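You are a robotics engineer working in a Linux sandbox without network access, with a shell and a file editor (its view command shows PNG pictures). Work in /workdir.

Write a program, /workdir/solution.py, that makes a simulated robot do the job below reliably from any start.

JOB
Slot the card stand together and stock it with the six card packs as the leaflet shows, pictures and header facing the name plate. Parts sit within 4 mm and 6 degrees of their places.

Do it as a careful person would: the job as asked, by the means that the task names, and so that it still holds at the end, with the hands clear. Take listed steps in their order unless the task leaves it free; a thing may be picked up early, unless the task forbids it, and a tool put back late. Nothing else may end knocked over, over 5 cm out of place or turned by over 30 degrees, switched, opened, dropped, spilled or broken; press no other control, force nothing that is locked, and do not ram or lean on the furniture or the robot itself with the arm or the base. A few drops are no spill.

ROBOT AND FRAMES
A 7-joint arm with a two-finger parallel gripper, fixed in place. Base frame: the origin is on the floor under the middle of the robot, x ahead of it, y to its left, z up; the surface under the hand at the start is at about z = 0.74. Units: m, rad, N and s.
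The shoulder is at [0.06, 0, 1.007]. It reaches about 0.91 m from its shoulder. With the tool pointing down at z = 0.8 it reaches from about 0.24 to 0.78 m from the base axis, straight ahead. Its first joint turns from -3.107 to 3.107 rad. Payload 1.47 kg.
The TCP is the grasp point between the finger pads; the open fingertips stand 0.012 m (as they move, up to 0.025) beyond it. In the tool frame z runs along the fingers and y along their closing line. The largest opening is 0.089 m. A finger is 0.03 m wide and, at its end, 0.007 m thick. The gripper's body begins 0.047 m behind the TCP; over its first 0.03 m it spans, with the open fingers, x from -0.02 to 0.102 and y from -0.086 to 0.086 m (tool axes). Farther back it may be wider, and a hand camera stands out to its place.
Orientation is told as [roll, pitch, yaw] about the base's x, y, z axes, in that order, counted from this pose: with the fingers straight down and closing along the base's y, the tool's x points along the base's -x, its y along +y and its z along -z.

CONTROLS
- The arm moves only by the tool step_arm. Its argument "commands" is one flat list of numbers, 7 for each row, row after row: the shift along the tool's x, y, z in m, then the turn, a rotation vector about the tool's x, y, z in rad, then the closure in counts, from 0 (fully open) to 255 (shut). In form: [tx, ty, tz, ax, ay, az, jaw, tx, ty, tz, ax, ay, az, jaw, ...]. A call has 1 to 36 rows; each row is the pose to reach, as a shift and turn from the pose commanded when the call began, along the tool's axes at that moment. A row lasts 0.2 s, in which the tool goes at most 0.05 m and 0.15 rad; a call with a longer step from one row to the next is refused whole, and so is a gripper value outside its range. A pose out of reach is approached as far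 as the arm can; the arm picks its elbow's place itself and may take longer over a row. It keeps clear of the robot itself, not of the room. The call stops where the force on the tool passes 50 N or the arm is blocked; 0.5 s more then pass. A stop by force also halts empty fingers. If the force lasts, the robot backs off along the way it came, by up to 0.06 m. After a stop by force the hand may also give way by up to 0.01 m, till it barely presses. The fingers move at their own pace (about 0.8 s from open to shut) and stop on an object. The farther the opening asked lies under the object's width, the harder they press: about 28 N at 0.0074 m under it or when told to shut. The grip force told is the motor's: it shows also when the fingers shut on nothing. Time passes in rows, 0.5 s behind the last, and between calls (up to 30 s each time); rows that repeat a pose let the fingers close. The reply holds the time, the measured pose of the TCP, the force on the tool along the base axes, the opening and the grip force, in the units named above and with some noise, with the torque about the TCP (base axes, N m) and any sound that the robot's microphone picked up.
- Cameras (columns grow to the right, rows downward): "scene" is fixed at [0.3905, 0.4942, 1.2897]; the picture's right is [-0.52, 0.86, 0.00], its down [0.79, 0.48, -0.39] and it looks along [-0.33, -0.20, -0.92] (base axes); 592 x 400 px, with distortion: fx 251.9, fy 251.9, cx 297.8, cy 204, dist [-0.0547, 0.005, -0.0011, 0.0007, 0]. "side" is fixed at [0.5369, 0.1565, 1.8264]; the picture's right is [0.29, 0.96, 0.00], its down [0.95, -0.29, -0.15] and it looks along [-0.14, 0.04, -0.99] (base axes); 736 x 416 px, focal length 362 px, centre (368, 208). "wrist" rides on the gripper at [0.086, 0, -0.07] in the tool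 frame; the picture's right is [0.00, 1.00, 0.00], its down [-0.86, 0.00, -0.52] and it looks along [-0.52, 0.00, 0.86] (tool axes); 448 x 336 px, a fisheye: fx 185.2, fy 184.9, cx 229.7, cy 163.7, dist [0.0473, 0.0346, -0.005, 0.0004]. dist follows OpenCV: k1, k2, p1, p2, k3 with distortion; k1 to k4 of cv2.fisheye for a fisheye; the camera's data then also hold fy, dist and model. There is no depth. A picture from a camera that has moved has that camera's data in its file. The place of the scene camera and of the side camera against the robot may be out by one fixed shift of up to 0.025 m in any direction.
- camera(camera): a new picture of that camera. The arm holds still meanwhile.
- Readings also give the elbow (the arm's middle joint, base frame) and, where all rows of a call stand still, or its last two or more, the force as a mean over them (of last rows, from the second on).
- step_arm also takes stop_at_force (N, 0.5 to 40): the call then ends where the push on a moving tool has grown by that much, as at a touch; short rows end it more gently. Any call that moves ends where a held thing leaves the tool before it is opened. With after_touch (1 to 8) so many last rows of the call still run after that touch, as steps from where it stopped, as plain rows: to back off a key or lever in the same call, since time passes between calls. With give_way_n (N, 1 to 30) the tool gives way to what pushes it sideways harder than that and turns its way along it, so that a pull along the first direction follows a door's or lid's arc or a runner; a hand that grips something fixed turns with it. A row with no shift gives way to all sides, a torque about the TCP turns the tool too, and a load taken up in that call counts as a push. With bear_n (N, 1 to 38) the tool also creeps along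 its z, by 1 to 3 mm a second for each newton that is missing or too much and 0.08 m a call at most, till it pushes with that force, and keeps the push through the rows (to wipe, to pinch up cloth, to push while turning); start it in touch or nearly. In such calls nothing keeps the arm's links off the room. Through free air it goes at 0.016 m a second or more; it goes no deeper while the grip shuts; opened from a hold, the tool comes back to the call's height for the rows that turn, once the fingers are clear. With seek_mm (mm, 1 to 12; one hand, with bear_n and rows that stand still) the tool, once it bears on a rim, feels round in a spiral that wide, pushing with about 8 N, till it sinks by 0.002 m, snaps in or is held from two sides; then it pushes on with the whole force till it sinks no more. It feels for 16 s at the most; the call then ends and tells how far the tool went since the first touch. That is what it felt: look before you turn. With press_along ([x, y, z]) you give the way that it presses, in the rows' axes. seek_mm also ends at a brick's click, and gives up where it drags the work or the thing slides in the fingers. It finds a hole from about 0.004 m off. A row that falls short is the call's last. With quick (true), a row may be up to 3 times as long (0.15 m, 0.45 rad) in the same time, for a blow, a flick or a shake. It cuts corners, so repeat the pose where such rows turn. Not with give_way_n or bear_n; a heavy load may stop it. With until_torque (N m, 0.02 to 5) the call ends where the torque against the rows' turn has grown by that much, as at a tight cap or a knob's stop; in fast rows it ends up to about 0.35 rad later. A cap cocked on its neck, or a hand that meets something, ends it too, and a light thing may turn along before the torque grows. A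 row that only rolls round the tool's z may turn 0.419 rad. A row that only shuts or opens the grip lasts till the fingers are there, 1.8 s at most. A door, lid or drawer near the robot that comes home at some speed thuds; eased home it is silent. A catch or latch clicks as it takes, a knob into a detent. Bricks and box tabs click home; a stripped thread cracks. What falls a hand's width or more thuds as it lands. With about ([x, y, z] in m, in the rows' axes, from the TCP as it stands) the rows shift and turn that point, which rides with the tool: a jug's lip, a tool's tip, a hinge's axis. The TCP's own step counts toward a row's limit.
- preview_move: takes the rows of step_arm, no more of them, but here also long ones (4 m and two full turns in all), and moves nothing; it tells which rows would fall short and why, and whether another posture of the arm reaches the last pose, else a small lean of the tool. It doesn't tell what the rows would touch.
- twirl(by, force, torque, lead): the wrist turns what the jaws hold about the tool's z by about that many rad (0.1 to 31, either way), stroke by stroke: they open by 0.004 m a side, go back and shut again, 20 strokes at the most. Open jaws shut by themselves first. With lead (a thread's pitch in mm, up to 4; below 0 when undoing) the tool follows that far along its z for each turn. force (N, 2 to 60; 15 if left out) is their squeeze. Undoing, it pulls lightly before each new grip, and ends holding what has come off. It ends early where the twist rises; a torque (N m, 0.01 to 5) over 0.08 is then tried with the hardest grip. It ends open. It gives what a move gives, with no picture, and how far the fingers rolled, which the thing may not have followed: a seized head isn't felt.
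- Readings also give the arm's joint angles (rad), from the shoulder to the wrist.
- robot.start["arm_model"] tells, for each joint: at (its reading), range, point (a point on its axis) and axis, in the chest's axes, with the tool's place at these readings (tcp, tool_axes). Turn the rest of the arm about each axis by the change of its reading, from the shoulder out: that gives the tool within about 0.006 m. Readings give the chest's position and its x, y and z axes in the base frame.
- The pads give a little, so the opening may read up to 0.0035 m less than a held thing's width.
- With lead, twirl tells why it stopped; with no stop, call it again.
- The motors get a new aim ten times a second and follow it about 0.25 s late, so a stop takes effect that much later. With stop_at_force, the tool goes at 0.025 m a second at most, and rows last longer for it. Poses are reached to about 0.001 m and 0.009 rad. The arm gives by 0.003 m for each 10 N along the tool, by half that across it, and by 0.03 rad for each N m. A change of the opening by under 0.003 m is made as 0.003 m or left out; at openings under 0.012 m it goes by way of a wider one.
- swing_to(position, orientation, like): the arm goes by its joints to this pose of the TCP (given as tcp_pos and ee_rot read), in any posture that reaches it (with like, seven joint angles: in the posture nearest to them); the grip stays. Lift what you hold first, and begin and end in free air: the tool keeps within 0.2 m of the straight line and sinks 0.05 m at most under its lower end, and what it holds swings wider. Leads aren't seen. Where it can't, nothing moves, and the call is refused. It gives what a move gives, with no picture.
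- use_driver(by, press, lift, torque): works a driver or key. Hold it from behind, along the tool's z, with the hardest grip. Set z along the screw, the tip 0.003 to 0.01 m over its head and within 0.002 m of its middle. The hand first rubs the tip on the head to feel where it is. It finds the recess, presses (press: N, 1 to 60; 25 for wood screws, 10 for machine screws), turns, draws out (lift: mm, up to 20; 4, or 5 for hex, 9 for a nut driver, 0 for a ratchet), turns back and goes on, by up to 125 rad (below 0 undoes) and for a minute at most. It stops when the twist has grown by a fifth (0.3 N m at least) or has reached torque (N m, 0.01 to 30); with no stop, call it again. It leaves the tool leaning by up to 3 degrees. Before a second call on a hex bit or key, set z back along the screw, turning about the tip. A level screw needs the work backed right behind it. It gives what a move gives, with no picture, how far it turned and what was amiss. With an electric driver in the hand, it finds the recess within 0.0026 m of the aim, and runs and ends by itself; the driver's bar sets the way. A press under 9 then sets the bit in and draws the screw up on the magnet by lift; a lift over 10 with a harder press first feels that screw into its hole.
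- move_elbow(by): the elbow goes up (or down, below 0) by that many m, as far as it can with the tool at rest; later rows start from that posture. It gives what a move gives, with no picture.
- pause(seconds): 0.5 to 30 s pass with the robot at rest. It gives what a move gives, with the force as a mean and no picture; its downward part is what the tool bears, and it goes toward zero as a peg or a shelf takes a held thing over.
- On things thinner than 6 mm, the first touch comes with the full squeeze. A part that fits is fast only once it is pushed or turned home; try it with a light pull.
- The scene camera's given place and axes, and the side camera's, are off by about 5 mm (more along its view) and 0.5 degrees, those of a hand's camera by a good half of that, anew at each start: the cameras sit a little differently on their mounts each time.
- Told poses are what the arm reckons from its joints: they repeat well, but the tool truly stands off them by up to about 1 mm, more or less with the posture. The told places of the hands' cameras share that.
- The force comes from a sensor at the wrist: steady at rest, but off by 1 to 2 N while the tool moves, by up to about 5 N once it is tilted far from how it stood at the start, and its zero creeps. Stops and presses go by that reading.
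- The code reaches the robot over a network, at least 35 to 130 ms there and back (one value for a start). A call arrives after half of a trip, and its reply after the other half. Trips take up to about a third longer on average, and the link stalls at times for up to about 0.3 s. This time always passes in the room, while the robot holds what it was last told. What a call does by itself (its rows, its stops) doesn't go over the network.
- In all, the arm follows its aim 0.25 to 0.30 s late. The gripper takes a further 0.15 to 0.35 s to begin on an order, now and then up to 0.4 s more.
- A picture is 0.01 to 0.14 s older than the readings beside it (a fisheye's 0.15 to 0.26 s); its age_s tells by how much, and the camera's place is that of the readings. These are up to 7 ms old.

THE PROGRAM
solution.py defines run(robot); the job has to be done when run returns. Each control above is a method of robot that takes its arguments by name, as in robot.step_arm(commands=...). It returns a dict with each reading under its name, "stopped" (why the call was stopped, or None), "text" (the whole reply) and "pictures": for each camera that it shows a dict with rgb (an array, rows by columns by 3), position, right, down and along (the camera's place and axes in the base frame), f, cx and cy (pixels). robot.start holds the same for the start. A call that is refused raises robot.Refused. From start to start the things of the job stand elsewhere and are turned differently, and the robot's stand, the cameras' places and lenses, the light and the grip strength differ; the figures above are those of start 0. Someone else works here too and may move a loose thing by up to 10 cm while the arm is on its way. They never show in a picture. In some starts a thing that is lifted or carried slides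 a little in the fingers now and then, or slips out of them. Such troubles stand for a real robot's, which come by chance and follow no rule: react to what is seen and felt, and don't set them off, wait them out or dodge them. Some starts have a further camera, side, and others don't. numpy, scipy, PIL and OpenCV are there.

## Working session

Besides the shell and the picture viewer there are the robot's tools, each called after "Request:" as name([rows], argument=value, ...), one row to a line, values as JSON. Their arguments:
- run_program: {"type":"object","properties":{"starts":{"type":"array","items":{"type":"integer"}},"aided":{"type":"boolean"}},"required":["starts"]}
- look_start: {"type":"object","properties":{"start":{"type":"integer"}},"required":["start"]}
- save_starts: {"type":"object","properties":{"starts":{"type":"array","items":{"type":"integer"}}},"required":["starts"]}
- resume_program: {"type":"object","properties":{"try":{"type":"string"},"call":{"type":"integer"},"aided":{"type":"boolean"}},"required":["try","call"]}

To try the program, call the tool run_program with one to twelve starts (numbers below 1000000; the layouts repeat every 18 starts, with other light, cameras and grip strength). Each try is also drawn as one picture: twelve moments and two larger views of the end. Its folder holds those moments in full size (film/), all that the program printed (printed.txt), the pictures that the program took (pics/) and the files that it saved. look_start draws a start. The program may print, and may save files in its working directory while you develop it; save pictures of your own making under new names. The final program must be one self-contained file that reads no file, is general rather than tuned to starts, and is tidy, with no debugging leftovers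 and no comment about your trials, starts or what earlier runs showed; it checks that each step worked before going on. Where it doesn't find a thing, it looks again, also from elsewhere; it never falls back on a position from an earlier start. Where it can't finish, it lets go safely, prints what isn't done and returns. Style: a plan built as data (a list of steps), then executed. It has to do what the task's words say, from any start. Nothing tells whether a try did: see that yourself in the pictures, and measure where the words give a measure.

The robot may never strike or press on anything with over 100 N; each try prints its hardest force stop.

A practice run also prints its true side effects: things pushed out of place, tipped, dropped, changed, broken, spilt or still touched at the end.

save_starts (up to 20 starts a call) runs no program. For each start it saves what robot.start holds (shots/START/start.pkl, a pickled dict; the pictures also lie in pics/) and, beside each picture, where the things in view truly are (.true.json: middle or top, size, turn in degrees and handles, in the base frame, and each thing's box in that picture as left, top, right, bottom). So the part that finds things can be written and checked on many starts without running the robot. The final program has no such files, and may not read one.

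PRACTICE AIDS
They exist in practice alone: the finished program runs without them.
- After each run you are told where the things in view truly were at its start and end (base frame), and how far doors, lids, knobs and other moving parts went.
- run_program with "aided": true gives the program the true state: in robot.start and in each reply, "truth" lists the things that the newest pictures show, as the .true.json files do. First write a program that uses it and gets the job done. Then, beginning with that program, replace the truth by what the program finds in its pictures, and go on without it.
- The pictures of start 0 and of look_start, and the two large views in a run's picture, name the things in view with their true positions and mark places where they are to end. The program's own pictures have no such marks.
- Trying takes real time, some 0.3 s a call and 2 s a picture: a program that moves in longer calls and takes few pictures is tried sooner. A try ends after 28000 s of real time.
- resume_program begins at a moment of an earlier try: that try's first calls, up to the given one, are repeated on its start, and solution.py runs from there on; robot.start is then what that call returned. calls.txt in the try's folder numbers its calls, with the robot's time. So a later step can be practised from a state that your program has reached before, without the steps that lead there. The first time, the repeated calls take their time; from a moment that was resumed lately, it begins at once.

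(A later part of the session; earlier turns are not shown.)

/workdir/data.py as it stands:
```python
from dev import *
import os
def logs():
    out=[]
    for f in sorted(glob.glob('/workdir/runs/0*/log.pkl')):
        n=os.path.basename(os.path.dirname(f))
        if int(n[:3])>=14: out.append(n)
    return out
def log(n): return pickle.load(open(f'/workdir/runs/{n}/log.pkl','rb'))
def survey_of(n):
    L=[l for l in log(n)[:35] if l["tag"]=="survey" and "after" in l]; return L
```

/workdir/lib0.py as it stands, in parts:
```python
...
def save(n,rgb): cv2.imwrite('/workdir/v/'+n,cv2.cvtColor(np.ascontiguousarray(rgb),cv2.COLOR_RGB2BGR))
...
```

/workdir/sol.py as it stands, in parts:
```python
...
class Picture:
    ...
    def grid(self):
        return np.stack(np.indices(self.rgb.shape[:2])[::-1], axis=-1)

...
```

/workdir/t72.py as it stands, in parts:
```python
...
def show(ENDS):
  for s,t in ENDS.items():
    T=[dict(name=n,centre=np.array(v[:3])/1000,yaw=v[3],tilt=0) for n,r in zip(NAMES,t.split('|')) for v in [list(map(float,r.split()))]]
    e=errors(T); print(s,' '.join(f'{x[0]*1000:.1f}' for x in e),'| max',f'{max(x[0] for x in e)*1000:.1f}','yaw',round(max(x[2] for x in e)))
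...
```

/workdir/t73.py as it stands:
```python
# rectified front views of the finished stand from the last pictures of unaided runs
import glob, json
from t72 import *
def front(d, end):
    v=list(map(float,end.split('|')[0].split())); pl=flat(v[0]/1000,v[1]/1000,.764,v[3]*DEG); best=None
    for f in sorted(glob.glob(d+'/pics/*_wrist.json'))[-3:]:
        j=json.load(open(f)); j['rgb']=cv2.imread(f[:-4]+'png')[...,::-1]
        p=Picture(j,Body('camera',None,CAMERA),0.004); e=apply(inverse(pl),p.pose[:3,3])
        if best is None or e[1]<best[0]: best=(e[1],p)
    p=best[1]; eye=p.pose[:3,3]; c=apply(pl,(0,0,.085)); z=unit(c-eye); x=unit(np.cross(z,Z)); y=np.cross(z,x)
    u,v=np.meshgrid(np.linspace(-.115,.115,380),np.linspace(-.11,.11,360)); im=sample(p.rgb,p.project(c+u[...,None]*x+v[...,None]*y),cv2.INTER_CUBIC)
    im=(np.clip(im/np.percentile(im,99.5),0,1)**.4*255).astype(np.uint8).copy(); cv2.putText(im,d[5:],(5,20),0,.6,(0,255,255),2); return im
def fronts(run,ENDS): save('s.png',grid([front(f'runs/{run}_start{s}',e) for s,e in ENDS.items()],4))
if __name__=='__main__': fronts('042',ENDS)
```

Request:
run_program(starts=[140,141,142,143,144,145,146,147,148,149])

```text
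start 140: the program ran to its end; ended at 948 s after 441 calls; force stops 0; side effects: none; picture: runs/061_start140/film.png
truly, at the start (base frame, m): stand plinth middle [0.544, 0.152, 0.755], turned -32.0 degrees; stepped side middle [0.392, 0.38, 0.824], turned -134.0 degrees; stepped side middle [0.435, 0.425, 0.824], turned -134.0 degrees; low rail middle [0.297, 0.282, 0.771], turned -44.0 degrees; tall rail middle [0.328, 0.314, 0.788], turned -44.0 degrees; tall rail middle [0.36, 0.347, 0.788], turned -44.0 degrees; header panel middle [0.47, 0.462, 0.814], turned -44.0 degrees; divided shelf middle [0.796, 0.08, 0.772], turned -44.0 degrees; strawberry card pack middle [0.66, 0.024, 0.784], turned -41.0 degrees; strawberry card pack middle [0.698, -0.102, 0.784], turned -48.0 degrees; divided shelf middle [0.916, 0.113, 0.772], turned -32.0 degrees; sunflower card pack middle [0.657, -0.115, 0.784], turned 137.0 degrees; sunflower card pack middle [0.615, -0.023, 0.784], turned -48.0 degrees; divided shelf middle [0.658, 0.296, 0.772], turned -44.0 degrees; rose card pack middle [0.726, 0.057, 0.784], turned 97.0 degrees; rose card pack middle [0.781, -0.048, 0.784], turned -51.0 degrees
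truly, at the end (base frame, m): stand plinth middle [0.544, 0.152, 0.755], turned -32.0 degrees; stepped side middle [0.476, 0.195, 0.825], turned -32.0 degrees; stepped side middle [0.614, 0.11, 0.825], turned -32.0 degrees; low rail middle [0.517, 0.108, 0.786], turned 148.0 degrees; tall rail middle [0.536, 0.138, 0.803], turned 148.0 degrees; tall rail middle [0.554, 0.168, 0.837], turned -32.0 degrees; header panel middle [0.573, 0.197, 0.897], turned -32.0 degrees; divided shelf middle [0.564, 0.182, 0.864], turned -32.0 degrees; strawberry card pack middle [0.489, 0.145, 0.813], turned -32.0 degrees; strawberry card pack middle [0.562, 0.099, 0.813], turned -32.0 degrees; divided shelf middle [0.545, 0.153, 0.83], turned -32.0 degrees; sunflower card pack middle [0.582, 0.13, 0.847], turned -32.0 degrees; sunflower card pack middle [0.509, 0.175, 0.847], turned -32.0 degrees; divided shelf middle [0.527, 0.123, 0.796], turned 148.0 degrees; rose card pack middle [0.526, 0.205, 0.881], turned -32.0 degrees; rose card pack middle [0.6, 0.159, 0.881], turned -32.0 degrees
The stand is built and stocked.

start 141: the program ran to its end; ended at 634 s after 328 calls; force stops 0; side effects: none; picture: runs/061_start141/film.png
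truly, at the start (base frame, m): stand plinth middle [0.442, 0.134, 0.755], turned 45.0 degrees; stepped side middle [0.299, 0.389, 0.824], turned -135.0 degrees; stepped side middle [0.342, 0.433, 0.824], turned -135.0 degrees; low rail middle [0.203, 0.292, 0.771], turned -45.0 degrees; tall rail middle [0.235, 0.324, 0.788], turned -45.0 degrees; tall rail middle [0.266, 0.356, 0.788], turned -45.0 degrees; header panel middle [0.379, 0.47, 0.814], turned -45.0 degrees; divided shelf middle [0.7, 0.084, 0.772], turned -45.0 degrees; strawberry card pack middle [0.563, 0.029, 0.784], turned -42.0 degrees; strawberry card pack middle [0.561, -0.082, 0.784], turned -157.0 degrees; divided shelf middle [0.834, 0.154, 0.772], turned 4.0 degrees; sunflower card pack middle [0.661, -0.077, 0.784], turned 155.0 degrees; sunflower card pack middle [0.517, -0.017, 0.784], turned -49.0 degrees; divided shelf middle [0.564, 0.302, 0.772], turned -45.0 degrees; rose card pack middle [0.621, 0.05, 0.784], turned -82.0 degrees; rose card pack middle [0.626, -0.15, 0.784], turned 103.0 degrees
truly, at the end (base frame, m): stand plinth middle [0.442, 0.134, 0.755], turned 45.0 degrees; stepped side middle [0.385, 0.077, 0.825], turned 45.0 degrees; stepped side middle [0.499, 0.191, 0.825], turned 45.0 degrees; low rail middle [0.479, 0.097, 0.786], turned 45.0 degrees; tall rail middle [0.454, 0.122, 0.803], turned -135.0 degrees; tall rail middle [0.429, 0.147, 0.837], turned 45.0 degrees; header panel middle [0.405, 0.171, 0.897], turned 45.0 degrees; divided shelf middle [0.417, 0.159, 0.864], turned 45.0 degrees; strawberry card pack middle [0.436, 0.079, 0.813], turned 45.0 degrees; strawberry card pack middle [0.498, 0.14, 0.813], turned 45.0 degrees; divided shelf middle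 [0.466, 0.11, 0.796], turned -135.0 degrees; sunflower card pack middle [0.473, 0.165, 0.847], turned 45.0 degrees; sunflower card pack middle [0.411, 0.103, 0.847], turned 44.0 degrees; divided shelf middle [0.441, 0.134, 0.83], turned -135.0 degrees; rose card pack middle [0.447, 0.191, 0.881], turned 46.0 degrees; rose card pack middle [0.387, 0.128, 0.881], turned 45.0 degrees
The stand is built and stocked.

start 142: the program ran to its end; ended at 864 s after 389 calls; force stops 0; side effects: none; picture: runs/061_start142/film.png
truly, at the start (base frame, m): stand plinth middle [0.524, -0.015, 0.755], turned -90.0 degrees; stepped side middle [0.543, 0.235, 0.824], turned 180.0 degrees; stepped side middle [0.605, 0.234, 0.824], turned 180.0 degrees; low rail middle [0.406, 0.236, 0.771], turned -90.0 degrees; tall rail middle [0.451, 0.235, 0.788], turned -90.0 degrees; tall rail middle [0.496, 0.235, 0.788], turned -90.0 degrees; header panel middle [0.656, 0.234, 0.814], turned -90.0 degrees; divided shelf middle [0.614, -0.297, 0.772], turned 89.0 degrees; strawberry card pack middle [0.471, -0.237, 0.784], turned 95.0 degrees; strawberry card pack middle [0.42, -0.453, 0.75], turned -10.0 degrees; divided shelf middle [0.667, -0.266, 0.772], turned -90.0 degrees; sunflower card pack middle [0.541, -0.292, 0.784], turned -159.0 degrees; sunflower card pack middle [0.38, -0.296, 0.784], turned 103.0 degrees; divided shelf middle [0.664, -0.016, 0.772], turned -90.0 degrees; rose card pack middle [0.425, -0.257, 0.784], turned 95.0 degrees; rose card pack middle [0.551, -0.456, 0.75], turned -172.0 degrees
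truly, at the end (base frame, m): stand plinth middle [0.525, -0.015, 0.755], turned -91.0 degrees; stepped side middle [0.526, 0.066, 0.825], turned -90.0 degrees; stepped side middle [0.525, -0.096, 0.825], turned -91.0 degrees; low rail middle [0.473, -0.015, 0.786], turned 90.0 degrees; tall rail middle [0.508, -0.015, 0.803], turned -91.0 degrees; tall rail middle [0.543, -0.016, 0.837], turned -91.0 degrees; header panel middle [0.578, -0.016, 0.897], turned -91.0 degrees; divided shelf middle [0.526, -0.015, 0.83], turned -91.0 degrees; strawberry card pack middle [0.491, 0.028, 0.813], turned -91.0 degrees; strawberry card pack middle [0.49, -0.058, 0.813], turned -91.0 degrees; divided shelf middle [0.561, -0.016, 0.864], turned -91.0 degrees; sunflower card pack middle [0.526, -0.058, 0.847], turned -90.0 degrees; sunflower card pack middle [0.526, 0.028, 0.847], turned -91.0 degrees; divided shelf middle [0.491, -0.016, 0.796], turned 89.0 degrees; rose card pack middle [0.561, 0.028, 0.881], turned -91.0 degrees; rose card pack middle [0.561, -0.058, 0.881], turned -91.0 degrees
The stand is built and stocked.

start 143: the program ran to its end; ended at 547 s after 168 calls; force stops 0; side effects: none; picture: runs/061_start143/film.png
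truly, at the start (base frame, m): stand plinth middle [0.554, 0.123, 0.755], turned 143.0 degrees; stepped side middle [0.393, 0.348, 0.824], turned -133.0 degrees; stepped side middle [0.436, 0.393, 0.824], turned -133.0 degrees; low rail middle [0.3, 0.249, 0.771], turned -43.0 degrees; tall rail middle [0.331, 0.282, 0.788], turned -43.0 degrees; tall rail middle [0.361, 0.315, 0.788], turned -43.0 degrees; header panel middle [0.471, 0.431, 0.814], turned -43.0 degrees; divided shelf middle [0.801, 0.051, 0.772], turned -43.0 degrees; strawberry card pack middle [0.684, -0.015, 0.784], turned -128.0 degrees; strawberry card pack middle [0.79, -0.157, 0.784], turned -145.0 degrees; divided shelf middle [0.926, 0.04, 0.772], turned 116.0 degrees; sunflower card pack middle [0.766, -0.02, 0.784], turned -12.0 degrees; sunflower card pack middle [0.62, -0.053, 0.784], turned -47.0 degrees; divided shelf middle [0.634, 0.251, 0.772], turned 133.0 degrees; rose card pack middle [0.762, -0.117, 0.784], turned -137.0 degrees; rose card pack middle [0.68, -0.111, 0.784], turned 30.0 degrees
truly, at the end (base frame, m): stand plinth middle [0.555, 0.123, 0.755], turned 143.0 degrees; stepped side middle [0.619, 0.074, 0.825], turned 143.0 degrees; stepped side middle [0.491, 0.172, 0.825], turned 143.0 degrees; low rail middle [0.589, 0.167, 0.796], turned 143.0 degrees; tall rail middle [0.331, 0.282, 0.788], turned -43.0 degrees; tall rail middle [0.361, 0.315, 0.788], turned -43.0 degrees; header panel middle [0.471, 0.431, 0.814], turned -43.0 degrees; divided shelf middle [0.801, 0.051, 0.772], turned -43.0 degrees; strawberry card pack middle [0.684, -0.015, 0.784], turned -128.0 degrees; strawberry card pack middle [0.79, -0.157, 0.784], turned -145.0 degrees;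 divided shelf middle [0.51, 0.557, 0.772], turned 77.0 degrees; sunflower card pack middle [0.766, -0.02, 0.784], turned -12.0 degrees; sunflower card pack middle [0.62, -0.053, 0.784], turned -47.0 degrees; divided shelf middle [0.634, 0.251, 0.772], turned 133.0 degrees; rose card pack middle [0.762, -0.117, 0.784], turned -137.0 degrees; rose card pack middle [0.68, -0.111, 0.784], turned 30.0 degrees
Stopped at: install low rail, because no low rail can be taken.
Not in place: low rail, tall rail, tall rail, header, shelf, shelf, shelf, rose pack, rose pack, sunflower pack, sunflower pack, strawberry pack, strawberry pack

start 144: the program ran to its end; ended at 880 s after 440 calls; force stops 0; side effects: none; picture: runs/061_start144/film.png
truly, at the start (base frame, m): stand plinth middle [0.458, 0.323, 0.755], turned 149.0 degrees; stepped side middle [0.274, 0.508, 0.824], turned -135.0 degrees; stepped side middle [0.318, 0.552, 0.824], turned -135.0 degrees; low rail middle [0.178, 0.411, 0.771], turned -45.0 degrees; tall rail middle [0.21, 0.443, 0.788], turned -45.0 degrees; tall rail middle [0.241, 0.475, 0.788], turned -45.0 degrees; header panel middle [0.354, 0.589, 0.814], turned -45.0 degrees; divided shelf middle [0.675, 0.202, 0.772], turned -45.0 degrees; strawberry card pack middle [0.537, 0.148, 0.784], turned -42.0 degrees; strawberry card pack middle [0.574, 0.021, 0.784], turned -49.0 degrees; divided shelf middle [0.807, 0.273, 0.772], turned 7.0 degrees; sunflower card pack middle [0.665, 0.114, 0.784], turned -42.0 degrees; sunflower card pack middle [0.653, 0.047, 0.784], turned -71.0 degrees; divided shelf middle [0.539, 0.421, 0.772], turned -45.0 degrees; rose card pack middle [0.583, 0.195, 0.784], turned -42.0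 degrees; rose card pack middle [0.581, -0.047, 0.784], turned -58.0 degrees
truly, at the end (base frame, m): stand plinth middle [0.458, 0.323, 0.755], turned 149.0 degrees; stepped side middle [0.527, 0.281, 0.825], turned 149.0 degrees; stepped side middle [0.389, 0.365, 0.825], turned 149.0 degrees; low rail middle [0.485, 0.368, 0.786], turned 149.0 degrees; tall rail middle [0.467, 0.338, 0.803], turned 149.0 degrees; tall rail middle [0.449, 0.308, 0.837], turned 149.0 degrees; header panel middle [0.431, 0.278, 0.897], turned 149.0 degrees; divided shelf middle [0.44, 0.293, 0.864], turned 149.0 degrees; strawberry card pack middle [0.513, 0.329, 0.813], turned 148.0 degrees; strawberry card pack middle [0.441, 0.374, 0.813], turned 149.0 degrees; divided shelf middle [0.476, 0.352, 0.796], turned -31.0 degrees; sunflower card pack middle [0.494, 0.301, 0.847], turned 149.0 degrees; sunflower card pack middle [0.422, 0.346, 0.847], turned 148.0 degrees; divided shelf middle [0.457, 0.323, 0.83], turned -31.0 degrees; rose card pack middle [0.403, 0.315, 0.881], turned 149.0 degrees; rose card pack middle [0.477, 0.27, 0.881], turned 149.0 degrees
The stand is built and stocked.

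start 145: the program ran to its end; ended at 1295 s after 564 calls; force stops 0; side effects: none; picture: runs/061_start145/film.png
truly, at the start (base frame, m): stand plinth middle [0.249, 0.343, 0.755], turned -141.0 degrees; stepped side middle [0.088, 0.597, 0.824], turned -131.0 degrees; stepped side middle [0.129, 0.644, 0.824], turned -131.0 degrees; low rail middle [-0.002, 0.494, 0.771], turned -41.0 degrees; tall rail middle [0.027, 0.528, 0.788], turned -41.0 degrees; tall rail middle [0.057, 0.562, 0.788], turned -41.0 degrees; header panel middle [0.162, 0.682, 0.814], turned -41.0 degrees; divided shelf middle [0.514, 0.302, 0.772], turned -38.0 degrees; strawberry card pack middle [0.371, 0.253, 0.784], turned -38.0 degrees; strawberry card pack middle [0.448, 0.076, 0.784], turned 82.0 degrees; divided shelf middle [0.588, 0.32, 0.772], turned -46.0 degrees; sunflower card pack middle [0.474, 0.241, 0.784], turned -125.0 degrees; sunflower card pack middle [0.34, 0.178, 0.784], turned -13.0 degrees; divided shelf middle [0.349, 0.566, 0.772], turned -40.0 degrees; rose card pack middle [0.536, 0.172, 0.784], turned 120.0 degrees; rose card pack middle [0.612, 0.392, 0.784], turned 148.0 degrees
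truly, at the end (base frame, m): stand plinth middle [0.25, 0.343, 0.755], turned -141.0 degrees; stepped side middle [0.313, 0.394, 0.825], turned -141.0 degrees; stepped side middle [0.187, 0.291, 0.825], turned -141.0 degrees; low rail middle [0.216, 0.383, 0.786], turned -141.0 degrees; tall rail middle [0.238, 0.356, 0.803], turned 39.0 degrees; tall rail middle [0.261, 0.329, 0.837], turned 39.0 degrees; header panel middle [0.283, 0.302, 0.897], turned -141.0 degrees; divided shelf middle [0.249, 0.343, 0.83], turned 39.0 degrees; strawberry card pack middle [0.194, 0.343, 0.813], turned -140.0 degrees; strawberry card pack middle [0.26, 0.397, 0.813], turned -141.0 degrees; divided shelf middle [0.272, 0.315, 0.864], turned 39.0 degrees; sunflower card pack middle [0.283, 0.37, 0.847], turned -141.0 degrees; sunflower card pack middle [0.215, 0.316, 0.847], turned -141.0 degrees; divided shelf middle [0.227, 0.37, 0.796], turned -141.0 degrees; rose card pack middle [0.306, 0.342, 0.881], turned -141.0 degrees; rose card pack middle [0.24, 0.286, 0.881], turned -141.0 degrees
The stand is built and stocked.

start 146: the program ran to its end; ended at 812 s after 386 calls; force stops 0; side effects: none; picture: runs/061_start146/film.png
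truly, at the start (base frame, m): stand plinth middle [0.53, 0.276, 0.755], turned -45.0 degrees; stepped side middle [0.365, 0.464, 0.824], turned -135.0 degrees; stepped side middle [0.409, 0.508, 0.824], turned -135.0 degrees; low rail middle [0.269, 0.368, 0.771], turned -45.0 degrees; tall rail middle [0.301, 0.4, 0.788], turned -45.0 degrees; tall rail middle [0.332, 0.431, 0.788], turned -45.0 degrees; header panel middle [0.445, 0.544, 0.814], turned -45.0 degrees; divided shelf middle [0.764, 0.156, 0.772], turned -45.0 degrees; strawberry card pack middle [0.758, -0.031, 0.784], turned 110.0 degrees; strawberry card pack middle [0.731, -0.146, 0.75], turned -157.0 degrees; divided shelf middle [0.802, 0.035, 0.772], turned 145.0 degrees; sunflower card pack middle [0.887, 0.194, 0.784], turned -26.0 degrees; sunflower card pack middle [0.632, -0.038, 0.784], turned -79.0 degrees; divided shelf middle [0.629, 0.375, 0.772], turned -45.0 degrees; rose card pack middle [0.672, 0.148, 0.784], turned -42.0 degrees; rose card pack middle [0.692, 0.035, 0.784], turned 120.0 degrees
truly, at the end (base frame, m): stand plinth middle [0.531, 0.276, 0.755], turned -45.0 degrees; stepped side middle [0.474, 0.334, 0.825], turned -45.0 degrees; stepped side middle [0.588, 0.219, 0.825], turned -45.0 degrees; low rail middle [0.494, 0.239, 0.786], turned -45.0 degrees; tall rail middle [0.519, 0.264, 0.803], turned -45.0 degrees; tall rail middle [0.543, 0.289, 0.837], turned -45.0 degrees; header panel middle [0.568, 0.314, 0.897], turned -45.0 degrees; divided shelf middle [0.556, 0.301, 0.864], turned -45.0 degrees; strawberry card pack middle [0.536, 0.221, 0.813], turned -45.0 degrees; strawberry card pack middle [0.476, 0.283, 0.813], turned -45.0 degrees; divided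 shelf middle [0.531, 0.277, 0.83], turned 135.0 degrees; sunflower card pack middle [0.501, 0.307, 0.847], turned -46.0 degrees; sunflower card pack middle [0.561, 0.245, 0.847], turned -45.0 degrees; divided shelf middle [0.506, 0.253, 0.796], turned 135.0 degrees; rose card pack middle [0.525, 0.332, 0.881], turned -45.0 degrees; rose card pack middle [0.586, 0.271, 0.881], turned -45.0 degrees
The stand is built and stocked.

start 147: the program ran to its end; ended at 657 s after 326 calls; force stops 0; side effects: none; picture: runs/061_start147/film.png
truly, at the start (base frame, m): stand plinth middle [0.46, 0.205, 0.755], turned -45.0 degrees; stepped side middle [0.295, 0.393, 0.824], turned -135.0 degrees; stepped side middle [0.338, 0.437, 0.824], turned -135.0 degrees; low rail middle [0.198, 0.297, 0.771], turned -45.0 degrees; tall rail middle [0.23, 0.329, 0.788], turned -45.0 degrees; tall rail middle [0.262, 0.361, 0.788], turned -45.0 degrees; header panel middle [0.375, 0.474, 0.814], turned -45.0 degrees; divided shelf middle [0.693, 0.085, 0.772], turned -45.0 degrees; strawberry card pack middle [0.555, 0.032, 0.784], turned -42.0 degrees; strawberry card pack middle [0.631, 0.012, 0.784], turned -53.0 degrees; divided shelf middle [0.803, 0.147, 0.772], turned -142.0 degrees; sunflower card pack middle [0.783, -0.002, 0.784], turned 73.0 degrees; sunflower card pack middle [0.681, -0.029, 0.784], turned -131.0 degrees; divided shelf middle [0.62, 0.226, 0.772], turned 136.0 degrees; rose card pack middle [0.485, -0.048, 0.784], turned -49.0 degrees; rose card pack middle [0.718, -0.082, 0.784], turned -145.0 degrees
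truly, at the end (base frame, m): stand plinth middle [0.46, 0.205, 0.755], turned -45.0 degrees; stepped side middle [0.403, 0.263, 0.825], turned -45.0 degrees; stepped side middle [0.517, 0.148, 0.825], turned -45.0 degrees; low rail middle [0.423, 0.169, 0.786], turned -45.0 degrees; tall rail middle [0.448, 0.193, 0.803], turned 135.0 degrees; tall rail middle [0.473, 0.218, 0.837], turned 135.0 degrees; header panel middle [0.498, 0.243, 0.897], turned -45.0 degrees; divided shelf middle [0.485, 0.231, 0.864], turned -45.0 degrees; strawberry card pack middle [0.406, 0.211, 0.813], turned -45.0 degrees; strawberry card pack middle [0.466, 0.15, 0.813], turned -45.0 degrees; divided shelf middle [0.436, 0.181, 0.796], turned -45.0 degrees; sunflower card pack middle [0.491, 0.174, 0.847], turned -45.0 degrees; sunflower card pack middle [0.431, 0.236, 0.847], turned -45.0 degrees; divided shelf middle [0.461, 0.206, 0.83], turned -45.0 degrees; rose card pack middle [0.454, 0.261, 0.881], turned -45.0 degrees; rose card pack middle [0.517, 0.2, 0.881], turned -45.0 degrees
The stand is built and stocked.

start 148: the program ran to its end; ended at 699 s after 359 calls; force stops 0; side effects: none; picture: runs/061_start148/film.png
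truly, at the start (base frame, m): stand plinth middle [0.495, 0.265, 0.755], turned 56.0 degrees; stepped side middle [0.368, 0.431, 0.824], turned -135.0 degrees; stepped side middle [0.412, 0.475, 0.824], turned -135.0 degrees; low rail middle [0.272, 0.335, 0.771], turned -45.0 degrees; tall rail middle [0.304, 0.366, 0.788], turned -45.0 degrees; tall rail middle [0.336, 0.398, 0.788], turned -45.0 degrees; header panel middle [0.448, 0.512, 0.814], turned -45.0 degrees; divided shelf middle [0.768, 0.124, 0.772], turned -45.0 degrees; strawberry card pack middle [0.63, 0.07, 0.784], turned -42.0 degrees; strawberry card pack middle [0.632, -0.038, 0.784], turned -115.0 degrees; divided shelf middle [0.881, 0.161, 0.772], turned 17.0 degrees; sunflower card pack middle [0.757, 0.035, 0.784], turned -42.0 degrees; sunflower card pack middle [0.757, -0.036, 0.784], turned 126.0 degrees; divided shelf middle [0.679, 0.247, 0.772], turned 44.0 degrees; rose card pack middle [0.676, 0.116, 0.784], turned -42.0 degrees; rose card pack middle [0.722, -0.096, 0.784], turned -129.0 degrees
truly, at the end (base frame, m): stand plinth middle [0.495, 0.265, 0.755], turned 56.0 degrees; stepped side middle [0.449, 0.199, 0.825], turned 56.0 degrees; stepped side middle [0.54, 0.333, 0.825], turned 55.0 degrees; low rail middle [0.538, 0.236, 0.786], turned 56.0 degrees; tall rail middle [0.509, 0.256, 0.803], turned 56.0 degrees; tall rail middle [0.48, 0.276, 0.837], turned -124.0 degrees; header panel middle [0.451, 0.295, 0.897], turned 56.0 degrees; divided shelf middle [0.523, 0.247, 0.796], turned 55.0 degrees; strawberry card pack middle [0.547, 0.282, 0.813], turned 55.0 degrees; strawberry card pack middle [0.498, 0.21, 0.813], turned 56.0 degrees; divided shelf middle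 [0.466, 0.285, 0.864], turned 55.0 degrees; sunflower card pack middle [0.47, 0.23, 0.847], turned 55.0 degrees; sunflower card pack middle [0.52, 0.302, 0.847], turned 55.0 degrees; divided shelf middle [0.494, 0.266, 0.83], turned -125.0 degrees; rose card pack middle [0.441, 0.25, 0.881], turned 55.0 degrees; rose card pack middle [0.49, 0.321, 0.881], turned 56.0 degrees
The stand is built and stocked.

start 149: the program ran to its end; ended at 639 s after 324 calls; force stops 0; side effects: none; picture: runs/061_start149/film.png
truly, at the start (base frame, m): stand plinth middle [0.395, 0.319, 0.755], turned -155.0 degrees; stepped side middle [0.259, 0.5, 0.824], turned -135.0 degrees; stepped side middle [0.303, 0.543, 0.824], turned -135.0 degrees; low rail middle [0.163, 0.403, 0.771], turned -45.0 degrees; tall rail middle [0.194, 0.435, 0.788], turned -45.0 degrees; tall rail middle [0.226, 0.467, 0.788], turned -45.0 degrees; header panel middle [0.339, 0.58, 0.814], turned -45.0 degrees; divided shelf middle [0.63, 0.2, 0.772], turned 146.0 degrees; strawberry card pack middle [0.52, 0.138, 0.784], turned -42.0 degrees; strawberry card pack middle [0.615, -0.035, 0.784], turned 113.0 degrees; divided shelf middle [0.704, 0.237, 0.772], turned -45.0 degrees; sunflower card pack middle [0.789, 0.26, 0.784], turned -92.0 degrees; sunflower card pack middle [0.474, 0.092, 0.784], turned -49.0 degrees; divided shelf middle [0.523, 0.41, 0.772], turned -45.0 degrees; rose card pack middle [0.566, 0.184, 0.784], turned -42.0 degrees; rose card pack middle [0.73, 0.078, 0.784], turned -153.0 degrees
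truly, at the end (base frame, m): stand plinth middle [0.395, 0.319, 0.755], turned -155.0 degrees; stepped side middle [0.469, 0.352, 0.825], turned -155.0 degrees; stepped side middle [0.322, 0.284, 0.825], turned -155.0 degrees; low rail middle [0.374, 0.366, 0.786], turned 25.0 degrees; tall rail middle [0.388, 0.334, 0.803], turned -155.0 degrees; tall rail middle [0.403, 0.302, 0.837], turned 25.0 degrees; header panel middle [0.417, 0.271, 0.897], turned -155.0 degrees; divided shelf middle [0.41, 0.286, 0.864], turned 25.0 degrees; strawberry card pack middle [0.419, 0.369, 0.813], turned -155.0 degrees; strawberry card pack middle [0.341, 0.332, 0.813], turned -155.0 degrees; divided shelf middle [0.38, 0.349, 0.796], turned -155.0 degrees; sunflower card pack middle [0.356, 0.3, 0.847], turned -155.0 degrees; sunflower card pack middle [0.435, 0.337, 0.847], turned -155.0 degrees; divided shelf middle [0.395, 0.317, 0.83], turned 25.0 degrees; rose card pack middle [0.448, 0.305, 0.881], turned -155.0 degrees; rose card pack middle [0.371, 0.269, 0.881], turned -155.0 degrees
The stand is built and stocked.
```

```bash
cd /workdir; cat > e061.py <<'E'
from t73 import *
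ENDS = {
140: "544 152 755 -32|476 195 825 -32|614 110 825 -32|517 108 786 148|536 138 803 148|554 168 837 -32|573 197 897 -32|564 182 864 -32|489 145 813 -32|562 99 813 -32|545 153 830 -32|582 130 847 -32|509 175 847 -32|527 123 796 148|526 205 881 -32|600 159 881 -32",
141: "442 134 755 45|385 77 825 45|499 191 825 45|479 97 786 45|454 122 803 -135|429 147 837 45|405 171 897 45|417 159 864 45|436 79 813 45|498 140 813 45|466 110 796 -135|473 165 847 45|411 103 847 44|441 134 830 -135|447 191 881 46|387 128 881 45",
142: "525 -15 755 -91|526 66 825 -90|525 -96 825 -91|473 -15 786 90|508 -15 803 -91|543 -16 837 -91|578 -16 897 -91|526 -15 830 -91|491 28 813 -91|490 -58 813 -91|561 -16 864 -91|526 -58 847 -90|526 28 847 -91|491 -16 796 89|561 28 881 -91|561 -58 881 -91",
144: "458 323 755 149|527 281 825 149|389 365 825 149|485 368 786 149|467 338 803 149|449 308 837 149|431 278 897 149|440 293 864 149|513 329 813 148|441 374 813 149|476 352 796 -31|494 301 847 149|422 346 847 148|457 323 830 -31|403 315 881 149|477 270 881 149",
145: "250 343 755 -141|313 394 825 -141|187 291 825 -141|216 383 786 -141|238 356 803 39|261 329 837 39|283 302 897 -141|249 343 830 39|194 343 813 -140|260 397 813 -141|272 315 864 39|283 370 847 -141|215 316 847 -141|227 370 796 -141|306 342 881 -141|240 286 881 -141",
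146: "531 276 755 -45|474 334 825 -45|588 219 825 -45|494 239 786 -45|519 264 803 -45|543 289 837 -45|568 314 897 -45|556 301 864 -45|536 221 813 -45|476 283 813 -45|531 277 830 135|501 307 847 -46|561 245 847 -45|506 253 796 135|525 332 881 -45|586 271 881 -45",
147: "460 205 755 -45|403 263 825 -45|517 148 825 -45|423 169 786 -45|448 193 803 135|473 218 837 135|498 243 897 -45|485 231 864 -45|406 211 813 -45|466 150 813 -45|436 181 796 -45|491 174 847 -45|431 236 847 -45|461 206 830 -45|454 261 881 -45|517 200 881 -45",
148: "495 265 755 56|449 199 825 56|540 333 825 55|538 236 786 56|509 256 803 56|480 276 837 -124|451 295 897 56|523 247 796 55|547 282 813 55|498 210 813 56|466 285 864 55|470 230 847 55|520 302 847 55|494 266 830 -125|441 250 881 55|490 321 881 56",
149: "395 319 755 -155|469 352 825 -155|322 284 825 -155|374 366 786 25|388 334 803 -155|403 302 837 25|417 271 897 -155|410 286 864 25|419 369 813 -155|341 332 813 -155|380 349 796 -155|356 300 847 -155|435 337 847 -155|395 317 830 25|448 305 881 -155|371 269 881 -155",
}
show(ENDS); fronts('061',ENDS)
E
python3 e061.py; cat t74.py t75.py; awk '{printf "%s:%s:%s ", $1,$2,substr($4,1,3)}' runs/061_start143/calls.txt | fold -w 220 | tail -12; ls runs/061_start143/pics | grep png | wc -l
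```

```text
140 1.1 1.4 1.0 1.6 1.4 1.3 1.6 1.5 1.8 1.4 1.9 1.0 2.4 0.9 1.4 | max 2.4 yaw 0
141 0.9 0.9 0.3 0.6 0.9 0.3 0.6 1.1 1.2 1.2 2.6 1.8 1.8 1.2 1.9 | max 2.6 yaw 1
142 0.7 1.5 1.1 0.7 0.9 0.6 1.2 1.1 2.0 1.6 1.8 1.0 2.0 0.5 1.8 | max 2.0 yaw 1
144 0.8 0.9 0.3 0.3 0.3 0.3 0.5 1.1 1.1 1.7 1.0 0.4 1.4 2.6 1.2 | max 2.6 yaw 1
145 0.4 0.7 1.3 1.2 0.5 0.3 0.9 1.1 1.1 1.4 3.4 0.7 2.4 0.7 1.5 | max 3.4 yaw 1
146 0.7 0.9 0.3 0.6 0.8 0.9 0.6 1.1 1.8 1.9 0.6 1.3 1.3 2.1 0.6 | max 2.1 yaw 1
147 0.7 0.9 1.2 0.6 0.9 1.3 1.4 1.5 1.2 1.9 2.6 1.5 1.8 1.1 1.2 | max 2.6 yaw 0
148 1.6 0.7 0.7 1.0 1.3 0.8 0.7 1.5 1.9 1.5 1.7 1.5 2.7 2.6 1.8 | max 2.7 yaw 1
149 1.4 1.0 1.4 1.0 1.3 0.5 1.4 2.1 1.8 0.1 0.9 2.0 1.6 0.9 1.5 | max 2.1 yaw 0
# recovery episodes in unaided runs: runs of high pictures after the survey
import glob, json, sys, numpy as np
for d in sorted(glob.glob(f'runs/{sys.argv[1]}_*')):
    calls=[l.split() for l in open(d+'/calls.txt')]; cams=[c for c in calls if c[3]=='camera']
    fs=sorted(glob.glob(d+'/pics/*_wrist.json')); 
    fs=fs[-len(cams):]
    z=[json.load(open(f))['position'][2] for f in fs]
    idx=[int(c[0]) for c in cams]
    s=''.join('H' if h>1.0 else '.' for h in z)
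    print(d[5:],len(fs),s)
    k=12
    while k<len(s)-4:
        if s[k:k+3]=='HHH' and idx[k+2]-idx[k]<=9:
            j=k
            while j<len(s) and s[j]=='H': j+=1
            print('    ',k,j-k,'call',idx[k],'t',cams[k][1],fs[k][-14:],np.round(z[k:j],2)); k=j
        else: k+=1
import glob, sys
from data import *
E=eval(sys.argv[2]); ims=[]
for s,k in E:
    d=f'runs/{sys.argv[1]}_start{s}'; calls=[l.split() for l in open(d+'/calls.txt')]; cams=[c for c in calls if c[3]=='camera']
    fs=sorted(glob.glob(d+'/pics/*_wrist.png'))[-len(cams):]
    for j in (k-2,k-1,k,k+1):
        im=cv2.imread(fs[j])[...,::-1].astype(float); im=(np.clip(im/np.percentile(im,99),0,1)**.8*255).astype(np.uint8).copy()
        cv2.putText(im,f'{s} call {cams[j][0]} t {cams[j][1]}',(5,20),0,.6,(0,255,255),2); ims.append(im)
save('s.png',grid(ims,4))
1:2.0:ste 2:2.0:cam 3:7.2:ste 4:7.3:cam 5:11.0:ste 6:11.9:mov 7:11.9:cam 8:15.0:ste 9:15.0:cam 10:17.7:ste 11:17.7:cam 12:20.3:ste 13:21.4:mov 14:21.4:cam 15:25.0:ste 16:25.9:mov 17:26.0:cam 18:30.2:ste 19:30.2:cam 20:39
.2:ste 21:39.3:cam 22:43.5:ste 23:43.5:cam 24:47.7:ste 25:47.8:cam 26:79.1:ste 27:83.9:ste 28:85.3:ste 29:85.4:cam 30:86.6:ste 31:88.4:ste 32:90.0:ste 33:90.0:cam 34:91.4:ste 35:101.0:ste 36:103.8:ste 37:106.8:ste 38:106
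.8:cam 39:107.9:ste 40:110.4:ste 41:111.8:ste 42:113.5:ste 43:113.6:cam 44:115.1:ste 45:121.5:ste 46:121.6:cam 47:122.9:ste 48:124.7:ste 49:126.3:ste 50:126.3:cam 51:127.8:ste 52:134.7:ste 53:134.7:cam 54:135.8:ste 55:13
7.7:ste 56:139.5:ste 57:141.6:ste 58:142.8:ste 59:142.8:cam 60:143.9:ste 61:145.8:ste 62:147.5:ste 63:149.3:ste 64:150.5:ste 65:150.5:cam 66:151.7:ste 67:153.7:ste 68:155.1:ste 69:156.9:ste 70:156.9:cam 71:158.2:ste 72:1
61.6:ste 73:161.7:cam 74:165.9:ste 75:165.9:cam 76:170.1:ste 77:170.2:cam 78:172.6:ste 79:180.4:ste 80:180.4:cam 81:181.7:ste 82:183.5:ste 83:185.1:ste 84:185.1:cam 85:186.6:ste 86:192.0:ste 87:192.1:cam 88:193.2:ste 89:
195.3:ste 90:196.7:ste 91:198.5:ste 92:198.5:cam 93:199.7:ste 94:204.3:ste 95:204.4:cam 96:205.7:ste 97:207.6:ste 98:209.0:ste 99:209.1:cam 100:210.5:ste 101:218.7:ste 102:219.8:ste 103:221.2:ste 104:223.6:ste 105:225.0:
ste 106:227.3:ste 107:227.4:cam 108:231.6:ste 109:231.6:cam 110:235.6:ste 111:235.7:cam 112:267.1:ste 113:269.6:ste 114:271.0:ste 115:273.8:ste 116:273.9:cam 117:278.1:ste 118:278.1:cam 119:282.1:ste 120:282.1:cam 121:31
3.3:ste 122:315.7:ste 123:317.1:ste 124:319.3:ste 125:319.3:cam 126:323.5:ste 127:323.6:cam 128:327.8:ste 129:327.8:cam 130:359.2:ste 131:361.8:ste 132:363.2:ste 133:365.4:ste 134:365.4:cam 135:369.4:ste 136:369.5:cam 13
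7:373.7:ste 138:373.7:cam 139:405.1:ste 140:407.7:ste 141:409.1:ste 142:411.9:ste 143:411.9:cam 144:415.9:ste 145:415.9:cam 146:420.1:ste 147:420.2:cam 148:451.6:ste 149:454.2:ste 150:455.6:ste 151:457.8:ste 152:457.8:ca
m 153:462.0:ste 154:462.0:cam 155:466.2:ste 156:466.3:cam 157:497.9:ste 158:500.4:ste 159:501.8:ste 160:504.0:ste 161:504.1:cam 162:508.3:ste 163:508.3:cam 164:512.3:ste 165:512.4:cam 166:543.7:ste 167:546.1:ste 168:547.
3:ste 54
```

View /workdir/v/s.png

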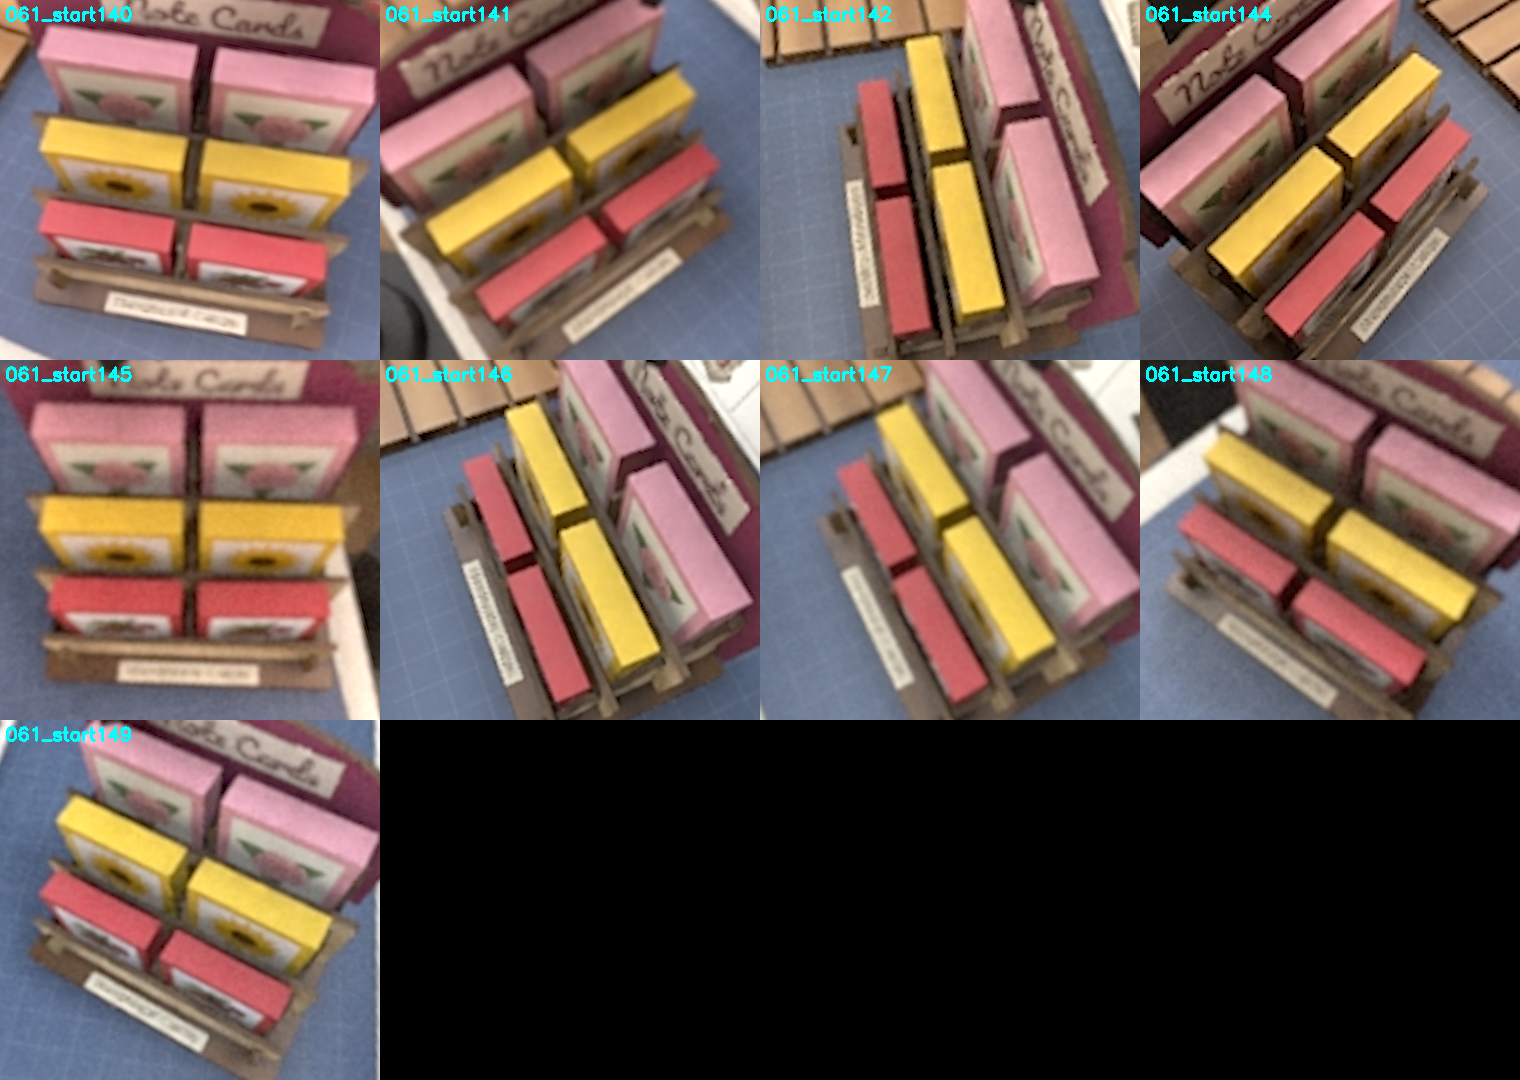

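View /workdir/runs/061_start143/film.png

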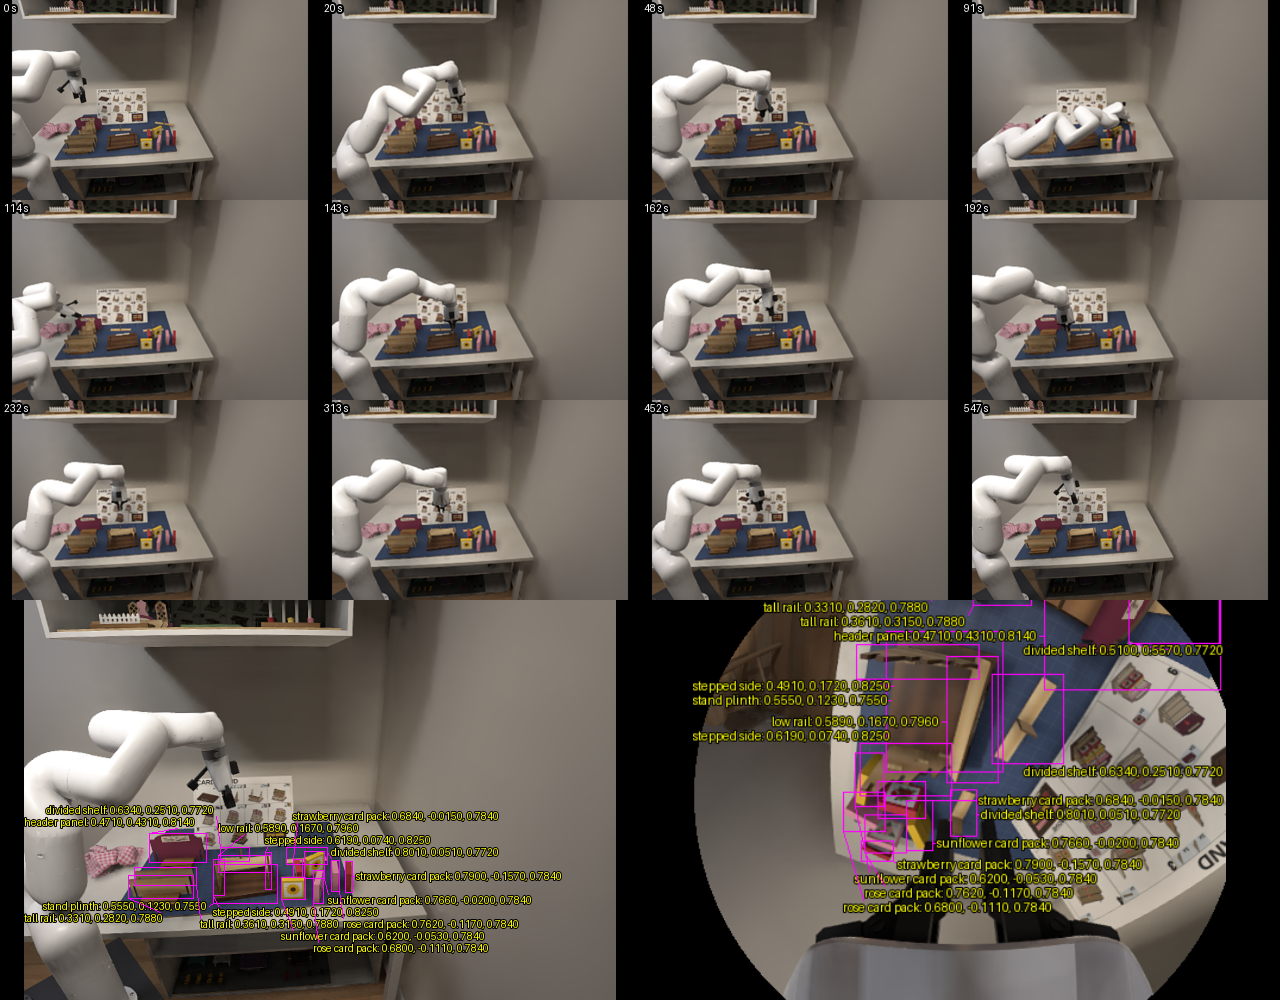

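```bash
cd /workdir && cat > t103.py <<'E'
from data import *
d='runs/061_start143'; calls=[l.split() for l in open(d+'/calls.txt')]; cams=[c for c in calls if c[3]=='camera']
fs=sorted(glob.glob(d+'/pics/*_wrist.png'))[-len(cams):]; ims=[]
for c,f in zip(cams,fs):
    if int(c[0]) in (99,107,109,111,116,120):
        im=cv2.imread(f)[...,::-1].astype(float); im=(np.clip(im/np.percentile(im,98),0,1)**.7*255).astype(np.uint8)[20:250,90:370]; im=cv2.resize(im,None,fx=2,fy=2,interpolation=cv2.INTER_CUBIC)
        cv2.putText(im,f'call {c[0]} t {c[1]}',(5,20),0,.6,(0,255,255),2); ims.append(im)
save('s.png',grid(ims,3))
E
python3 t103.py; sed -n 95,108p runs/061_start143/calls.txt; cat runs/061_start143/printed.txt; ls runs/061_start143
```

```text
95 204.4 s camera
96 205.7 s step_arm
97 207.6 s step_arm
98 209.0 s step_arm
99 209.1 s camera
100 210.5 s step_arm
101 218.7 s step_arm
102 219.8 s step_arm
103 221.2 s step_arm
104 223.6 s step_arm
105 225.0 s step_arm
106 227.3 s step_arm
107 227.4 s camera
108 231.6 s step_arm
Stopped at: install low rail, because no low rail can be taken.
Not in place: low rail, tall rail, tall rail, header, shelf, shelf, shelf, rose pack, rose pack, sunflower pack, sunflower pack, strawberry pack, strawberry pack
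calls.txt
film
film.png
pics
printed.txt
solution.py
```

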